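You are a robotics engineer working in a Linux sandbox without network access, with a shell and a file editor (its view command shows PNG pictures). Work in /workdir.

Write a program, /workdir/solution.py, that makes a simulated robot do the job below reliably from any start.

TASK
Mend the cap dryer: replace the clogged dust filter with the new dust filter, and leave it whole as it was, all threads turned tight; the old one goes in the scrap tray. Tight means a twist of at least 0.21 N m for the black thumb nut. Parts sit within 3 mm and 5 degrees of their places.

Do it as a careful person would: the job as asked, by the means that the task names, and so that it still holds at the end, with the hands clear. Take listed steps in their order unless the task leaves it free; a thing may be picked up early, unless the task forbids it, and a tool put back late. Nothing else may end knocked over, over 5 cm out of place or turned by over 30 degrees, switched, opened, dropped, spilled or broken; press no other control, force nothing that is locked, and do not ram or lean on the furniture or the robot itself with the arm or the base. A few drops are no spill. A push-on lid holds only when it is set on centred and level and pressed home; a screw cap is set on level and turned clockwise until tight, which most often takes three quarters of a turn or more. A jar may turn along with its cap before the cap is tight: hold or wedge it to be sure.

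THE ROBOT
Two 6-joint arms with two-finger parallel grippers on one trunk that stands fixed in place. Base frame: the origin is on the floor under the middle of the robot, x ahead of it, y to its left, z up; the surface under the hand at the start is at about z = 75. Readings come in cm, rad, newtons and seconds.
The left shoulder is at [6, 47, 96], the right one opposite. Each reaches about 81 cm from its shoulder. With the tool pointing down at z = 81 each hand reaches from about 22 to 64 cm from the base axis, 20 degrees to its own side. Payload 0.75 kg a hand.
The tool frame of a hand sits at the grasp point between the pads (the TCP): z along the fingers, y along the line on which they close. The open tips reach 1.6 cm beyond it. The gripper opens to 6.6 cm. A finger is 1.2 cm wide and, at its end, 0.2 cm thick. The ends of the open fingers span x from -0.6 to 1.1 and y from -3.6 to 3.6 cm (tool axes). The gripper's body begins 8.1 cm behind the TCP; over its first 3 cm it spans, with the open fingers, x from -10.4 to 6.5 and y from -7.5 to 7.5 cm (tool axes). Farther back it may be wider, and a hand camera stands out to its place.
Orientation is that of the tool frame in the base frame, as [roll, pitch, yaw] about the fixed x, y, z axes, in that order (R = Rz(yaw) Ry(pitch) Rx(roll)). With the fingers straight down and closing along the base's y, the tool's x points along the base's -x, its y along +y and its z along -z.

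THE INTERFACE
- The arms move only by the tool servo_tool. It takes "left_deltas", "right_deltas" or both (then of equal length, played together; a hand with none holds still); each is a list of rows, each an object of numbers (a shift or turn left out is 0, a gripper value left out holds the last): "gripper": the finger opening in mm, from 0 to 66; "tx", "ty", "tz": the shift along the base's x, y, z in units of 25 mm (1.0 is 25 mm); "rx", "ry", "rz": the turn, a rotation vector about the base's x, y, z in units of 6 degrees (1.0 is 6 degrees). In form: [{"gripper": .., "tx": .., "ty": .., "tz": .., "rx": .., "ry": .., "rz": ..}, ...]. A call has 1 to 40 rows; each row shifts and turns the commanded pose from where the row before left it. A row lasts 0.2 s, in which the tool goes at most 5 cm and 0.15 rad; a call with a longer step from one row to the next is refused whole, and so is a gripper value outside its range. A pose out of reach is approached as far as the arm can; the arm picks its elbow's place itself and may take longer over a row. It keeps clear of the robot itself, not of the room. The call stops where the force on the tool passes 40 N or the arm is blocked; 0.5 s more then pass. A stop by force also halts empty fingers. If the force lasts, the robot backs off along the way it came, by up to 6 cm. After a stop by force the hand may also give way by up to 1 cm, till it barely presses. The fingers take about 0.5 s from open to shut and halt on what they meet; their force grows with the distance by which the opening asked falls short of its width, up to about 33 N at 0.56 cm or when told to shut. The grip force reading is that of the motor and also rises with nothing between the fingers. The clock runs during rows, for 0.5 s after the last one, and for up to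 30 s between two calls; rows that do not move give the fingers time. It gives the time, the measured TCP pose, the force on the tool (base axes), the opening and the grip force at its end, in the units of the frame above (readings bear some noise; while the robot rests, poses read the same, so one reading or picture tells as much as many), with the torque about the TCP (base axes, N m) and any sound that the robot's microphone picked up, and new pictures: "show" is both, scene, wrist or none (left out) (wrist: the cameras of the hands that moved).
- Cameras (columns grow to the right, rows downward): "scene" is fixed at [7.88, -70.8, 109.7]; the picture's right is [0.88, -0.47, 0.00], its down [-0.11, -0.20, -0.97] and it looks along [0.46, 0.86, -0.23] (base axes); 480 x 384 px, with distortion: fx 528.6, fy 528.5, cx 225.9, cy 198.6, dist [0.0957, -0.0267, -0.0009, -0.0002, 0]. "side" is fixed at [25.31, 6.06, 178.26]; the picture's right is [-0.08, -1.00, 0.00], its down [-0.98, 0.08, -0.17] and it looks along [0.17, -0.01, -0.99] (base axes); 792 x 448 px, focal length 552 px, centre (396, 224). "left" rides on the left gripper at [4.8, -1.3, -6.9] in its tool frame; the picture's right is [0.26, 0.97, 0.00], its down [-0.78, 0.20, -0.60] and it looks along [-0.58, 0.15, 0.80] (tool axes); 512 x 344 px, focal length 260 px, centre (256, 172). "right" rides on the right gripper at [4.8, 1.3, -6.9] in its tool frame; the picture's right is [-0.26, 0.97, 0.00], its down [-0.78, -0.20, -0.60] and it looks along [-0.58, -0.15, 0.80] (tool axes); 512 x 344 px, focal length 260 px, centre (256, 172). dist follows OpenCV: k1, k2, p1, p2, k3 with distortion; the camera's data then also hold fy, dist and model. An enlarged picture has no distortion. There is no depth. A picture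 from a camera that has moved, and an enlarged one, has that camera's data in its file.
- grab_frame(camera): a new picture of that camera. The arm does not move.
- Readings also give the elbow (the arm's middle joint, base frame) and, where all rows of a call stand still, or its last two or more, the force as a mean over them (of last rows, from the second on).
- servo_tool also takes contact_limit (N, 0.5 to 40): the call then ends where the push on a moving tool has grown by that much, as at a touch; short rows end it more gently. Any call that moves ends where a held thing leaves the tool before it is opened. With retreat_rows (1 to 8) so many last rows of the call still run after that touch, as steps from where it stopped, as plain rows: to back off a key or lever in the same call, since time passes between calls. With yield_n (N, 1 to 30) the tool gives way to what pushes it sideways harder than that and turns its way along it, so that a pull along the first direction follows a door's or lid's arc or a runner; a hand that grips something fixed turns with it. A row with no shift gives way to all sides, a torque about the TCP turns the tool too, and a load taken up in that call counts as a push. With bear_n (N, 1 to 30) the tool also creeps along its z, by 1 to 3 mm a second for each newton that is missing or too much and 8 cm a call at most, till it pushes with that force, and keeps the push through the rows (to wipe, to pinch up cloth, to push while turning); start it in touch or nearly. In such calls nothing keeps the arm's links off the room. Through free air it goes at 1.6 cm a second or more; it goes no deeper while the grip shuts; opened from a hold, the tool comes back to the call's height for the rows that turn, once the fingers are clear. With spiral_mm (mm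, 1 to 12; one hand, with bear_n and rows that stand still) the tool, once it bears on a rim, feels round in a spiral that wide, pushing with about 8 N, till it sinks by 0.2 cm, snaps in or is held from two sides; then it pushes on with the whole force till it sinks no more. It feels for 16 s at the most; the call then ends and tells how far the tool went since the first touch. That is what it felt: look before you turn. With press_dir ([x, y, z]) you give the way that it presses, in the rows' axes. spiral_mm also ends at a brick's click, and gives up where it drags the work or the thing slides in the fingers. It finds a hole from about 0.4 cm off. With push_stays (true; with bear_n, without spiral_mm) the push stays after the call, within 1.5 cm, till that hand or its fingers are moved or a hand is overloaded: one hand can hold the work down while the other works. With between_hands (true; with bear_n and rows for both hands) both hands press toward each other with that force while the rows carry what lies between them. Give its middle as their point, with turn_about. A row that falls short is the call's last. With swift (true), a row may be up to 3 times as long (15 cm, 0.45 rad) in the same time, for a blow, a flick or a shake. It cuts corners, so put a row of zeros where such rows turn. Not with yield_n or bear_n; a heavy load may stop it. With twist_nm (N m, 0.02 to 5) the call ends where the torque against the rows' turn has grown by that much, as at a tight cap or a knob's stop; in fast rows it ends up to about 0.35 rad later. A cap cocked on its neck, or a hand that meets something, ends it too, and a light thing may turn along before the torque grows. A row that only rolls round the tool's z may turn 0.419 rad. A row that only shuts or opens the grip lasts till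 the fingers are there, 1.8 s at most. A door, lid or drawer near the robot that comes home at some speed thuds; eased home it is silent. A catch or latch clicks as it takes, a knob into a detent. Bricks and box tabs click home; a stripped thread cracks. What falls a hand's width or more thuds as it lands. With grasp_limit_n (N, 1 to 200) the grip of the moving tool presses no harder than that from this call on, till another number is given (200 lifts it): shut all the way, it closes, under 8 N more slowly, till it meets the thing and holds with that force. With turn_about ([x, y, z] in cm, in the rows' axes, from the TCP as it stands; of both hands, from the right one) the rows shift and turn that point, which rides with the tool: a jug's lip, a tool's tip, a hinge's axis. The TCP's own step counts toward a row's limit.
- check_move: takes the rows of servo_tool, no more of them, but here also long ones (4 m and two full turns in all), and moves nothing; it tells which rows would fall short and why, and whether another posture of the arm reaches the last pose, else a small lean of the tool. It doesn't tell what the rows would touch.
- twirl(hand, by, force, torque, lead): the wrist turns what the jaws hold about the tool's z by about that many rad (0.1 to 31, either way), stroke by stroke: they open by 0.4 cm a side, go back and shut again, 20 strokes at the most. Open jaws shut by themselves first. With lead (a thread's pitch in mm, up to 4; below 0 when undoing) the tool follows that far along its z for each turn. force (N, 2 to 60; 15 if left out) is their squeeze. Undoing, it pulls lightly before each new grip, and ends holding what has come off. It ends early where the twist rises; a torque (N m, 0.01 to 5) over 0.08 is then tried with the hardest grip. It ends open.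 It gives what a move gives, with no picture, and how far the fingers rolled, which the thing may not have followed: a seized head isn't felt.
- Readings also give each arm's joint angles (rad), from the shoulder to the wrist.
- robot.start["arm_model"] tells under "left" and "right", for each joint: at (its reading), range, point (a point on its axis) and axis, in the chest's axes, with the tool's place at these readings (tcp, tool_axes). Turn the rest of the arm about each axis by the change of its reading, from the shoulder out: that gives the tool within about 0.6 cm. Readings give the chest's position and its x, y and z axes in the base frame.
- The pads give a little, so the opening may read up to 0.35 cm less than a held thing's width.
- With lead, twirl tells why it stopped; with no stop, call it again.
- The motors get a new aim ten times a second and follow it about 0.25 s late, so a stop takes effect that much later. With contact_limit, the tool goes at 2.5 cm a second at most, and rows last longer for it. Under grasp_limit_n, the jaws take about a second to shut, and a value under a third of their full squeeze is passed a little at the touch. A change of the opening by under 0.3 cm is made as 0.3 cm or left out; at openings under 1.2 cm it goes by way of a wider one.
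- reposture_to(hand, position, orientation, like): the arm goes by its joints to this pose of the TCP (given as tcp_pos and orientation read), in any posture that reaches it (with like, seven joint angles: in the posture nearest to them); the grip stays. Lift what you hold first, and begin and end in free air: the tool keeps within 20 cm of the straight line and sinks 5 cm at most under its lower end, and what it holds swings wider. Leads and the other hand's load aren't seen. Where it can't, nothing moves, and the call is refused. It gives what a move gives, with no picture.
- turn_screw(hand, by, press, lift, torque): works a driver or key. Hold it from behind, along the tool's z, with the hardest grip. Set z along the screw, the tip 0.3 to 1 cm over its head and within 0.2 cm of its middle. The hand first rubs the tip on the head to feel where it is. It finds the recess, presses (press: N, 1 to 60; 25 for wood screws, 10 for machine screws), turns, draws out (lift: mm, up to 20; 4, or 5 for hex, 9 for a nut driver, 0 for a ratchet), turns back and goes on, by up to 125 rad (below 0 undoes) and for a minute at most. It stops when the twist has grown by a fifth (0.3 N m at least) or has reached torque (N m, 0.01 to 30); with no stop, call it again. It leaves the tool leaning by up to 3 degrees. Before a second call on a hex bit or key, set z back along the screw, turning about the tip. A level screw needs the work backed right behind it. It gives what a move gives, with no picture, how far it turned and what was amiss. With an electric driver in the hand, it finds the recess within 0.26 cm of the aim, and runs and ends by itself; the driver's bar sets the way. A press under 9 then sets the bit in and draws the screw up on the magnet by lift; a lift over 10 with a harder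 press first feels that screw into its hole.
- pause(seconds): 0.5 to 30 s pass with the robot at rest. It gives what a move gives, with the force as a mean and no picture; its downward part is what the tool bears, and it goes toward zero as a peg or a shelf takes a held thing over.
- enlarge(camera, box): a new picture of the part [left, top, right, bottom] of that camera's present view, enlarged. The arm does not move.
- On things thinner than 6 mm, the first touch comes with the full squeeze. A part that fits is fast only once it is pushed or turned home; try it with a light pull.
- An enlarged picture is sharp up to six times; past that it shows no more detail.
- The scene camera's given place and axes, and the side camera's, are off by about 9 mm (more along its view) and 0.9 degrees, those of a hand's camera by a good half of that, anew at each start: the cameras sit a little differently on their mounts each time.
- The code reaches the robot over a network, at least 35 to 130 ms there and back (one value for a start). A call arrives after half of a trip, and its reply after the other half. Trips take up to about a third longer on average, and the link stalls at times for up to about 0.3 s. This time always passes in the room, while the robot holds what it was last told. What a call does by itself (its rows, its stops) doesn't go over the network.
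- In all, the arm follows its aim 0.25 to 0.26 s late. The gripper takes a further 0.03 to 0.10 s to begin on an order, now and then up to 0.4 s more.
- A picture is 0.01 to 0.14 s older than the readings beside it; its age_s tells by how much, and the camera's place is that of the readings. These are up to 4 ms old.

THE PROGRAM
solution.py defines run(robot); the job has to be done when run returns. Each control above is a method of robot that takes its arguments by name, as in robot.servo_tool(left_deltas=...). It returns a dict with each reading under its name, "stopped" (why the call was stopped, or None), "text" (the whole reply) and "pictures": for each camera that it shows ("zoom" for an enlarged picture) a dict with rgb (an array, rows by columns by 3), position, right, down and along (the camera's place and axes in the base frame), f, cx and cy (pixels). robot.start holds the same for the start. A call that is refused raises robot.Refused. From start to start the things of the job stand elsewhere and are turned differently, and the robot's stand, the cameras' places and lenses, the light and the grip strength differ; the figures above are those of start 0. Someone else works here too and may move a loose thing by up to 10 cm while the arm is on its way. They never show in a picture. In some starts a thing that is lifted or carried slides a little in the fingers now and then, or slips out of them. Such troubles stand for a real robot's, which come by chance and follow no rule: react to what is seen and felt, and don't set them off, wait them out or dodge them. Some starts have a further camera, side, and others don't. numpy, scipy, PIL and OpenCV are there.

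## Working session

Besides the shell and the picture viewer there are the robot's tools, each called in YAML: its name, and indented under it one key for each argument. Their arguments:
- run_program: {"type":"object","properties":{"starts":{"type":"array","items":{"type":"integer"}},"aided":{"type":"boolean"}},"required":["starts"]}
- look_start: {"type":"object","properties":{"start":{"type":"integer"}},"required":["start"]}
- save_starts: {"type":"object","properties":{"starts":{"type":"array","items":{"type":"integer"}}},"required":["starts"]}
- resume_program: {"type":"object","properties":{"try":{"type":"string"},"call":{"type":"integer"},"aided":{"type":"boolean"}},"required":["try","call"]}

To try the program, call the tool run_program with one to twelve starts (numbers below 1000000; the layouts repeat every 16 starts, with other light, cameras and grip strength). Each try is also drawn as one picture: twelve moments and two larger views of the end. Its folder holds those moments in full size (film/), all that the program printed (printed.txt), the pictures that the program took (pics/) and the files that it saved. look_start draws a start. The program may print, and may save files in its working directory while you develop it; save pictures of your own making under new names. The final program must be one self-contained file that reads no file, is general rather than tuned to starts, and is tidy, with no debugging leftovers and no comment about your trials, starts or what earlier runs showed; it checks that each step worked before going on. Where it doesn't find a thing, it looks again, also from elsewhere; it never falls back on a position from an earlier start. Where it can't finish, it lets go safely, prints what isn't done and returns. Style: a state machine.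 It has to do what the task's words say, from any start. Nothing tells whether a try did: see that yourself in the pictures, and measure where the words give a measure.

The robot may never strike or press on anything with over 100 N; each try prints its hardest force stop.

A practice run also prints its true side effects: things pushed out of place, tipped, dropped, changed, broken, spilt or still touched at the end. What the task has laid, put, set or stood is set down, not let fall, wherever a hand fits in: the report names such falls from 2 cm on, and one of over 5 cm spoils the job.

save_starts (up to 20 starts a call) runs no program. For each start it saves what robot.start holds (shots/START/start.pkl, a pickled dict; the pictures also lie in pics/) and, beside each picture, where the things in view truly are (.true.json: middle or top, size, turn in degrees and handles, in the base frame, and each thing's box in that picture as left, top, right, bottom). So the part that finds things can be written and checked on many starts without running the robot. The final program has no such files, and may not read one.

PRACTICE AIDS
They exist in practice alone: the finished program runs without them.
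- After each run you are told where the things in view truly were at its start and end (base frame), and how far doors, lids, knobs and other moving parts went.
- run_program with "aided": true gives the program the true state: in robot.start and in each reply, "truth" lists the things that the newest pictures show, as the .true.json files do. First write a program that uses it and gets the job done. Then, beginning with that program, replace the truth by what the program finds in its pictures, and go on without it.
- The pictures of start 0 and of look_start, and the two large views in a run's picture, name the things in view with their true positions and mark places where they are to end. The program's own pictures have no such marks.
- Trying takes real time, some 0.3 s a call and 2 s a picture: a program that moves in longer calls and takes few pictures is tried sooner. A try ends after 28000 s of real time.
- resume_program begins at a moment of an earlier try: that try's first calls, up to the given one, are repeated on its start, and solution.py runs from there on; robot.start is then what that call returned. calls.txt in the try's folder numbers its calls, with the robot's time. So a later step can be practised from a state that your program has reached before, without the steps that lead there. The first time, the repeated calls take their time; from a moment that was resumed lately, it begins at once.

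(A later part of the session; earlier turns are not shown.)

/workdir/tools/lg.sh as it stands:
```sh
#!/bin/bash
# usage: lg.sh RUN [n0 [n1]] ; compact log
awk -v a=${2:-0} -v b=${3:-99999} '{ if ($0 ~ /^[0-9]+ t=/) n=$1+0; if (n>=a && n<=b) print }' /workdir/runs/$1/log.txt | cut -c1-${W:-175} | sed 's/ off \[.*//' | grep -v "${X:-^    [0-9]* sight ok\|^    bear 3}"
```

```bash
cd /workdir; W=190 tools/lg.sh 043_start134 150 215; W=190 tools/lg.sh 043_start129 150 215; W=190 tools/lg.sh 043_start119 135 175
```

```text
158 t=343 real=488 DRAW_OFF first thumb nut 
    wind [-0.8  1. ] {'play': 0.3, 'keep_hold': True} out 5.94 rise 0.42 nut-axis [ 0.43 -0.34  0.52] [-0.08 -0.12  0.  ] droop 0.41 t 351 
    ! call 164 stopped in row 1 (right hand): the held thing left the tool; the commanded pose is now the measured one []
    167 hangs False rise 0.91 ['0.87/86 d=0.04', '0.83/83 d=0.06', '0.74/73 d=0.11'] Fz -5.2
    170 hangs False rise 2.32 ['0.89/89 d=0.04', '0.71/69 d=0.23', '0.56/38 d=2.30'] Fz -5.5
174 t=362 real=516 RECOVER first thumb nut !!!!!! the first thumb nut isn't in the fingers
176 t=365 real=518 SEARCH first thumb nut 
    180 find_loose 0.93/82 [-0.27 -0.26  0.14] [-0.5  0.  -0.6] at [32.58 17.35 75.94] tilt 0.5 0.5s
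    180 <genexpr> 0.73/33 [-0.03 -0.02 -0.11] [-0.1 -0.   0. ] at [46.96 -0.11 82.47] tilt 0.1 0.2s
    180 <genexpr> 0.48/22 [-0.64 -0.28 -0.53] [ 0.5 -0.5 -0. ] at [46.35 -0.36 83.54] tilt 0.7 0.3s
180 t=372 real=532 CHOOSE first thumb nut 
180 t=372 real=532 UNSCREW first thumb nut 
    strokes right lean 14
190 t=397 real=557 DRAW_OFF first thumb nut 
    wind [-0.8  1. ] {'play': 0.3, 'keep_hold': True} out 6.33 rise 0.62 nut-axis [0.18 0.02 0.49] [ 0.1  -0.01  0.03] droop 0.20 t 410 
    205 hangs True rise 1.03 ['0.70/67 d=0.92', '0.82/80 d=0.93', '0.77/75 d=0.96'] Fz -8.0
207 t=417 real=589 DRAW_OFF first thumb nut 
    wind [-0.8  1. ] {'play': 0.3, 'keep_hold': True} out 6.45 rise 0.66 nut-axis [ 0.32 -0.34 -0.58] [ 0.02 -0.22  0.18] droop 0.20 t 425 
    217 hangs True rise 0.92 ['0.63/58 d=0.83', '0.76/71 d=0.90', '0.78/73 d=0.91'] Fz -7.7
154 t=368 real=447 DRAW_OFF first thumb nut 
    wind [-0.8  1. ] {'play': 0.3, 'keep_hold': True} out 5.94 rise 0.55 nut-axis [-0.29  0.34  0.36] [-0.21 -0.14  0.15] droop 0.56 t 376 
    ! call 161 stopped in row 1 (left hand): the held thing left the tool; the commanded pose is now the measured one []
    164 hangs False rise 1.58 ['0.76/79 d=-0.15', '0.66/69 d=0.10', '0.45/42 d=0.77'] Fz -3.4
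    168 hangs False rise 2.16 ['0.78/77 d=-0.10', '0.79/77 d=-0.10', '0.36/31 d=1.20'] Fz -5.1
172 t=389 real=476 RECOVER first thumb nut !!!!!! the first thumb nut isn't in the fingers
174 t=392 real=478 SEARCH first thumb nut 
    179 find_loose 0.80/144 [-0.06 -0.27  0.11] [ 0.1 -0.4  0.6] at [29.9   4.63 75.91] tilt 0.4 0.6s
    179 <genexpr> 0.89/47 [-0.04  0.04  0.09] [ 0.1 -0.5 -0. ] at [47.03  3.85 82.61] tilt 0.5 0.2s
    179 <genexpr> 0.49/27 [ 0.17  0.08 -0.41] [-0.4  0.   0. ] at [47.24  3.89 83.62] tilt 0.4 0.3s
179 t=401 real=496 CHOOSE first thumb nut 
179 t=401 real=496 UNSCREW first thumb nut 
    strokes left lean 11
190 t=434 real=529 DRAW_OFF first thumb nut 
    wind [-0.8  1. ] {'play': 0.3, 'keep_hold': True} out 6.33 rise 0.62 nut-axis [0.09 0.01 0.18] [0.09 0.01 0.18] droop 0.20 t 446 
    202 hangs False rise 1.19 ['0.76/68 d=0.13', '0.77/69 d=0.13', '0.64/57 d=0.36'] Fz -4.3
    205 hangs False rise 1.89 ['0.76/72 d=0.01', '0.59/57 d=0.23', '0.50/39 d=0.91'] Fz -5.1
    209 inspect_hold 0.87/66 [0.05 0.05 0.22] [-1.5 -2.  -0.4] at [47.1   3.67 85.39] tilt 2.4 0.3s
209 t=459 real=571 CARRY first thumb nut 
140 t=352 real=455 DRAW_OFF first thumb nut 
    wind [-0.8  1. ] {'play': 0.3, 'keep_hold': True} out 5.94 rise 0.55 nut-axis [-0.06  0.12  0.09] [ 0.1  -0.19  0.03] droop 0.35 t 359 
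    ! call 147 stopped in row 3 (left hand): the held thing left the tool; the commanded pose is now the measured one []
147 t=363 real=469 RECOVER first thumb nut !!!!!! stopped in row 3 (left hand): the held thing left the tool; the commanded pose is now the measured one
149 t=366 real=471 SEARCH first thumb nut 
    154 find_loose 0.00/0 [0. 0. 0.] [0. 0. 0.] at [54.06 28.53 75.8 ] tilt 0.0 0.5s
    154 find_loose 0.00/0 [0. 0. 0.] [0. 0. 0.] at [54.06 28.53 75.8 ] tilt 0.0 1.2s
    154 <genexpr> 0.84/49 [-0.01  0.03  0.17] [ 0.2 -0.4 -0. ] at [36.09  0.03 82.62] tilt 0.4 0.3s
    154 <genexpr> 0.63/38 [ 0.27 -0.05 -0.39] [-0.4 -0.9  0. ] at [36.36 -0.05 83.56] tilt 0.9 0.4s
154 t=374 real=494 CHOOSE first thumb nut 
154 t=374 real=494 UNSCREW first thumb nut 
    strokes left lean 8
163 t=412 real=554 DRAW_OFF first thumb nut 
    wind [-0.8  1. ] {'play': 0.3, 'keep_hold': True} out 6.06 rise 0.55 nut-axis [ 0.1  -0.08  0.06] [ 0.1  -0.08  0.06] droop 0.20 t 424 
    175 hangs False rise 1.20 ['0.86/74 d=-0.08', '0.90/77 d=-0.08', '0.72/64 d=0.18'] Fz -3.5
    178 hangs False rise 1.91 ['0.82/73 d=-0.08', '0.70/62 d=0.18', '0.48/44 d=0.66'] Fz -1.4
    182 inspect_hold 0.87/52 [ 0.1  -0.01  0.21] [-3.7 -4.  -0.6] at [35.98  0.16 85.21] tilt 5.0 0.3s
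```

```bash
cd /workdir; awk '$1>=161 && $1<=175' runs/043_start134/rows.txt | sed 's/ q \[[^]]*\]//' | cut -c1-230; echo; awk '$1>=158 && $1<=173' runs/043_start129/rows.txt | sed 's/ q \[[^]]*\]//' | cut -c1-230; echo; awk '$1>=143 && $1<=149' runs/043_start119/rows.txt | sed 's/ q \[[^]]*\]//' | cut -c1-230; W=190 tools/lg.sh 043_start139 830 925 | grep -v "! call"
```

```text
161 346.7 r 2 [ 0.01  0.6   1.29  1.6  -2.35 -0.88]   | [47.25, -0.31, 83.64] F [16.0, 16.5, -3.4] M [-0.08, 0.18, 0.01] w 3.82 
162 347.7 r 2 [ 0.07 -0.11  0.89  0.6  -0.24 -0.07]   | [47.21, -0.32, 84.57] F [14.7, 16.7, -2.4] M [-0.17, 0.09, 0.06] w 3.82 
163 351.1 r 6 [ -0.11  -0.01  -0.73  -6.84 -12.55  43.75] 0.0 {'grasp_limit_n': 8.0} | [46.85, -0.16, 85.26] F [-13.3, -12.6, 2.2] M [0.11, -0.12, 0.0] w 2.16 
164 352.1 r 1 [0. 0. 0. 0. 0. 0.] 0.0 {'grasp_limit_n': 16.0} | [46.74, -0.06, 85.29] F [-1.4, -1.4, 4.2] M [0.05, -0.25, -0.05] w 1.63 stopped in row 1 (right hand): the held thing left the tool; the commanded pose is now the mea
165 353.2 r 3 [ 0.12  0.13  2.38  0.75 -0.7   0.01]   | [46.63, -0.07, 86.11] F [0.1, 0.5, -4.8] M [0.16, -0.11, -0.04] w 0.0 
166 354.0 r 1 [0. 0. 0. 0. 0. 0.]   | [46.64, -0.08, 86.2] F [-0.2, -1.1, -5.2] M [0.19, -0.13, 0.0] w 0.0 
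168 356.9 r 3 [ 0.15  0.13  1.72  0.71 -0.64  0.09]   | [46.82, 0.04, 87.56] F [1.3, 1.4, -5.3] M [0.16, -0.13, 0.0] w 0.0 
169 357.6 r 1 [0. 0. 0. 0. 0. 0.]   | [46.83, 0.05, 87.61] F [1.7, 0.8, -5.5] M [0.18, -0.12, -0.04] w 0.0 
171 360.2 r 1 [0. 0. 0. 0. 0. 0.] 0.0 {'grasp_limit_n': 40.0} | [46.85, 0.09, 87.76] F [1.7, 2.7, -5.8] M [0.18, -0.08, 0.03] w 0.0 
172 361.2 r 2 [-0.09  0.    1.07  0.13  0.16  0.02]   | [46.8, 0.13, 88.77] F [5.6, 6.9, -4.1] M [-0.05, -0.07, -0.01] w 0.0 
173 361.9 r 1 [0. 0. 0. 0. 0. 0.]   | [46.78, 0.14, 88.9] F [8.1, 8.8, -2.6] M [-0.12, 0.02, 0.0] w 0.0 
175 363.3 r 1 [0. 0. 0. 0. 0. 0.] 41.0 {'grasp_limit_n': 40.0} | [46.85, 0.16, 88.98] F [7.0, 8.3, -2.7] M [-0.12, 0.13, 0.01] w 4.13 

158 372.4 l 1 [-0.21  0.03 -0.5   0.41  0.23 -0.03]   | [46.36, 4.04, 84.34] F [8.7, -10.9, -2.4] M [0.07, -0.01, 0.03] w 3.83 
159 373.3 l 1 [-0.06  0.12 -0.56  0.57  0.39  0.34]   | [46.3, 4.1, 84.37] F [-7.2, 8.7, -1.6] M [-0.12, -0.18, -0.1] w 3.83 
160 376.1 l 6 [-0.06 -0.07  0.56 -8.32 -6.22 44.5 ] 0.0 {'grasp_limit_n': 8.0} | [46.18, 3.82, 85.24] F [-7.6, 9.0, 1.2] M [-0.11, -0.09, -0.06] w 2.45 
161 377.4 l 1 [0. 0. 0. 0. 0. 0.] 0.0 {'grasp_limit_n': 16.0} | [45.44, 3.04, 85.44] F [-7.7, 9.1, -0.9] M [-0.18, -0.11, 0.0] w 0.0 stopped in row 1 (left hand): the held thing left the tool; the commanded pose is now the measure
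162 378.6 l 3 [ 0.09 -0.13  2.32 -0.82 -0.59  0.01]   | [45.8, 3.25, 87.0] F [-3.1, 4.3, -4.0] M [-0.12, -0.23, -0.05] w 0.0 
163 379.4 l 1 [0. 0. 0. 0. 0. 0.]   | [45.83, 3.26, 87.03] F [-2.8, 4.3, -3.4] M [-0.1, -0.22, -0.01] w 0.0 
165 382.6 l 2 [-0.45 -0.16  0.74 -0.09  0.18 -0.27]   | [45.69, 3.18, 87.38] F [15.1, -18.0, -1.9] M [-0.07, -0.16, -0.07] w 0.0 
166 383.6 l 2 [-0.2  -0.2   0.54 -0.23 -0.09 -0.21]   | [45.41, 3.19, 87.52] F [5.1, -4.8, -4.1] M [-0.11, -0.19, 0.0] w 0.0 
167 384.4 l 1 [0. 0. 0. 0. 0. 0.]   | [45.42, 3.18, 87.57] F [3.6, -5.0, -5.1] M [-0.09, -0.22, -0.05] w 0.0 
169 387.4 l 1 [0. 0. 0. 0. 0. 0.] 0.0 {'grasp_limit_n': 40.0} | [45.39, 3.15, 87.72] F [4.8, -6.0, -3.0] M [-0.11, -0.15, 0.0] w 0.0 
170 388.5 l 2 [-0.05  0.12 -0.6   0.77  0.83  0.11]   | [45.43, 3.12, 88.12] F [-2.0, 2.0, -1.9] M [0.02, -0.1, -0.04] w 0.0 
171 389.4 l 1 [0. 0. 0. 0. 0. 0.]   | [45.43, 3.12, 88.13] F [2.4, -2.4, -1.2] M [0.1, 0.0, 0.02] w 0.0 
173 390.6 l 1 [0. 0. 0. 0. 0. 0.] 41.0 {'grasp_limit_n': 40.0} | [45.35, 2.96, 88.5] F [-9.6, 12.9, -1.5] M [-0.17, -0.15, -0.04] w 4.12 

143 355.8 l 1 [ 0.5  -0.03  1.05 -1.88 -0.15 -0.14]   | [36.03, 0.32, 84.12] F [9.1, -14.0, -2.6] M [0.16, 0.0, 0.01] w 3.81 
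144 356.5 l 1 [-0.05 -0.2   0.37 -0.72 -0.34  0.23]   | [35.98, 0.12, 84.47] F [11.5, -19.8, -2.1] M [0.22, 0.02, -0.03] w 3.81 
145 359.4 l 6 [ 0.    0.14 -0.72 -1.75 -6.03 45.25] 0.0 {'grasp_limit_n': 8.0} | [35.83, 0.05, 85.06] F [-4.9, 5.9, 0.7] M [-0.17, 0.08, -0.06] w 2.55 
146 360.6 l 1 [0. 0. 0. 0. 0. 0.] 0.0 {'grasp_limit_n': 16.0} | [35.83, 0.05, 85.07] F [-9.8, 17.4, -0.6] M [-0.36, 0.05, -0.01] w 2.52 
147 362.6 l 3 [ 0.04 -0.23  1.9  -0.66 -0.48 -0.27]   | [36.11, -0.11, 86.07] F [6.7, -12.3, 0.5] M [0.24, 0.05, 0.02] w 0.0 stopped in row 3 (left hand): the held thing left the tool; the commanded pose is now the measured one
148 364.0 l 1 [0. 0. 0. 0. 0. 0.] 41.0 {'grasp_limit_n': 40.0} | [36.11, -0.1, 85.89] F [-6.0, 9.8, -2.5] M [-0.18, -0.18, -0.01] w 4.15 
149 365.7 l 5 [ 0.07 -0.12  3.29 -0.81 -0.41 -0.18]   | [36.1, -0.1, 88.26] F [8.9, -15.3, -2.5] M [0.24, 0.06, 0.03] w 4.15 
833 t=1529 real=1748 CHOOSE air hood 
833 t=1529 real=1748 CHOOSE second thumb nut 
833 t=1529 real=1748 LOOK_ROUND second thumb nut 
833 t=1529 real=1748 PLAN second thumb nut 
833 t=1529 real=1750 APPROACH second thumb nut left -> DRYER lean 5
    838 find_loose 0.00/0 [0. 0. 0.] [0. 0. 0.] at [33.47 14.5  75.8 ] tilt 0.0 0.4s
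838 t=1540 real=1757 RECOVER second thumb nut !!!!!! the second thumb nut isn't where it was
840 t=1544 real=1759 SEARCH second thumb nut 
    843 find_loose 0.83/5 [-0.   -0.06  0.04] [0.1 0.  0.4] at [ 38.17 -20.9   75.84] tilt 0.1 0.4s
    843 find_loose 0.83/5 [-0.   -0.06  0.04] [0.1 0.  0.4] at [ 38.17 -20.9   75.84] tilt 0.1 0.8s
    843 find_loose 0.79/22 [ 0.83 -7.34 -0.01] [ 0.2  0.1 -0. ] at [34.29  7.16 75.79] tilt 0.2 0.4s
843 t=1548 real=1774 CHOOSE second thumb nut 
843 t=1548 real=1774 LOOK_ROUND second thumb nut 
843 t=1548 real=1774 PLAN second thumb nut 
843 t=1548 real=1775 APPROACH second thumb nut left -> DRYER lean 5
    848 find_loose 0.85/53 [0.   0.23 0.03] [0.9 0.2 0. ] at [34.3   7.39 75.83] tilt 1.0 0.4s
    851 find_loose 0.89/67 [ 0.   -0.02  0.07] [ 0.6  0.1 -0. ] at [34.3   7.37 75.87] tilt 0.6 0.4s
851 t=1573 real=1790 GRASP second thumb nut 
    855 find_loose 0.90/76 [-0.01  0.01  0.08] [ 0.7 -0.  -0. ] at [34.29  7.38 75.88] tilt 0.7 0.5s
857 t=1579 real=1795 LIFT second thumb nut 
    861 inspect_hold 0.90/60 [-0.06  0.06  0.01] [ 1.4 -0.1  0.1] at [34.22  7.45 78.38] tilt 2.1 0.3s
861 t=1583 real=1800 CARRY second thumb nut 
866 t=1595 real=1811 SEAT second thumb nut 
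    868 inspect_hold 0.85/56 [-0.01  0.   -0.02] [-0.2 -0.1  0. ] at [51.94 26.8  86.28] tilt 0.1 0.3s
    874 inspect_hold 0.81/54 [ 0.02 -0.04  0.04] [-1.6 -0.6 -0. ] at [54.56 24.24 83.8 ] tilt 1.8 0.3s
    steer [ 0.18  0.07 -0.18] [-0.2 -0.4  0. ] -> [-0.01  0.03 -0.34] [ 0.  -0.2  0.1] 4
    bear 4.0 4 t: 1625.6
    pressed [ 1.46 -0.38 -1.46] [-0.5  0.5  0.2] part in dryer [ 8.35 -1.5   6.08] F [-6.   2.4  1.2] 15.6s
881 t=1626 real=1853 RECOVER second thumb nut !!!!!! the second thumb nut has slid off its seat
    884 inspect_hold 0.91/61 [-0.01  0.    0.  ] [0.1 0.3 0. ] at [55.89 24.05 83.17] tilt 1.3 0.3s
884 t=1628 real=1857 CARRY second thumb nut 
885 t=1630 real=1860 SEAT second thumb nut 
    887 inspect_hold 0.90/60 [-0.02  0.04 -0.05] [1.1 0.3 0. ] at [52.24 26.75 86.95] tilt 0.6 0.3s
    892 inspect_hold 0.82/55 [ 0.02 -0.03  0.04] [-1.2 -0.5 -0. ] at [54.61 24.28 84.  ] tilt 1.4 0.3s
    steer [ 0.03  0.11 -0.39] [ 0.2 -0.1 -0.1] -> [ 0.01  0.05 -0.59] [-0.  -0.4 -0.2] 4
    bear 4.0 4 t: 1661.6
    pressed [ 0.75  0.06 -0.95] [-1.1 -1.8 -0.8] part in dryer [ 8.47 -0.76  6.84] F [-9.8  1.2  6.7] 18.0s
899 t=1662 real=1904 RECOVER second thumb nut !!!!!! the second thumb nut has slid off its seat
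    902 inspect_hold 0.88/59 [-0.01  0.01 -0.01] [ 0.8  0.2 -0. ] at [55.27 25.64 83.73] tilt 1.4 0.3s
902 t=1664 real=1909 CARRY second thumb nut 
911 t=1688 real=1928 SET_DOWN second thumb nut 
    913 inspect_hold 0.96/64 [-0.02 -0.   -0.03] [0.1 0.1 0. ] at [41.06 20.54 78.18] tilt 0.2 0.3s
    pressed [ 0.15 -0.13 -0.35] [-0.4 -0.2  0. ] part in dryer [-0.27 11.2   0.03] F [-3.1  1.8  5.9] 4.4s
916 t=1695 real=1938 RELEASE second thumb nut 
    921 find_loose 0.96/68 [0.04 0.04 0.12] [-0.3  0.1 -0. ] at [41.01 20.73 75.92] tilt 0.3 0.4s
921 t=1699 real=1943 CHOOSE second thumb nut 
921 t=1699 real=1943 LOOK_ROUND second thumb nut 
921 t=1699 real=1943 PLAN second thumb nut 
921 t=1699 real=1945 APPROACH second thumb nut left -> DRYER lean 5
    924 find_loose 0.81/50 [ 0.03 -0.    0.12] [-0.5  0.5  0. ] at [41.04 20.73 75.92] tilt 0.7 0.4s
    927 find_loose 0.99/73 [-0.05 -0.    0.12] [-0.2  0.4 -0. ] at [40.99 20.73 75.92] tilt 0.4 0.5s
```

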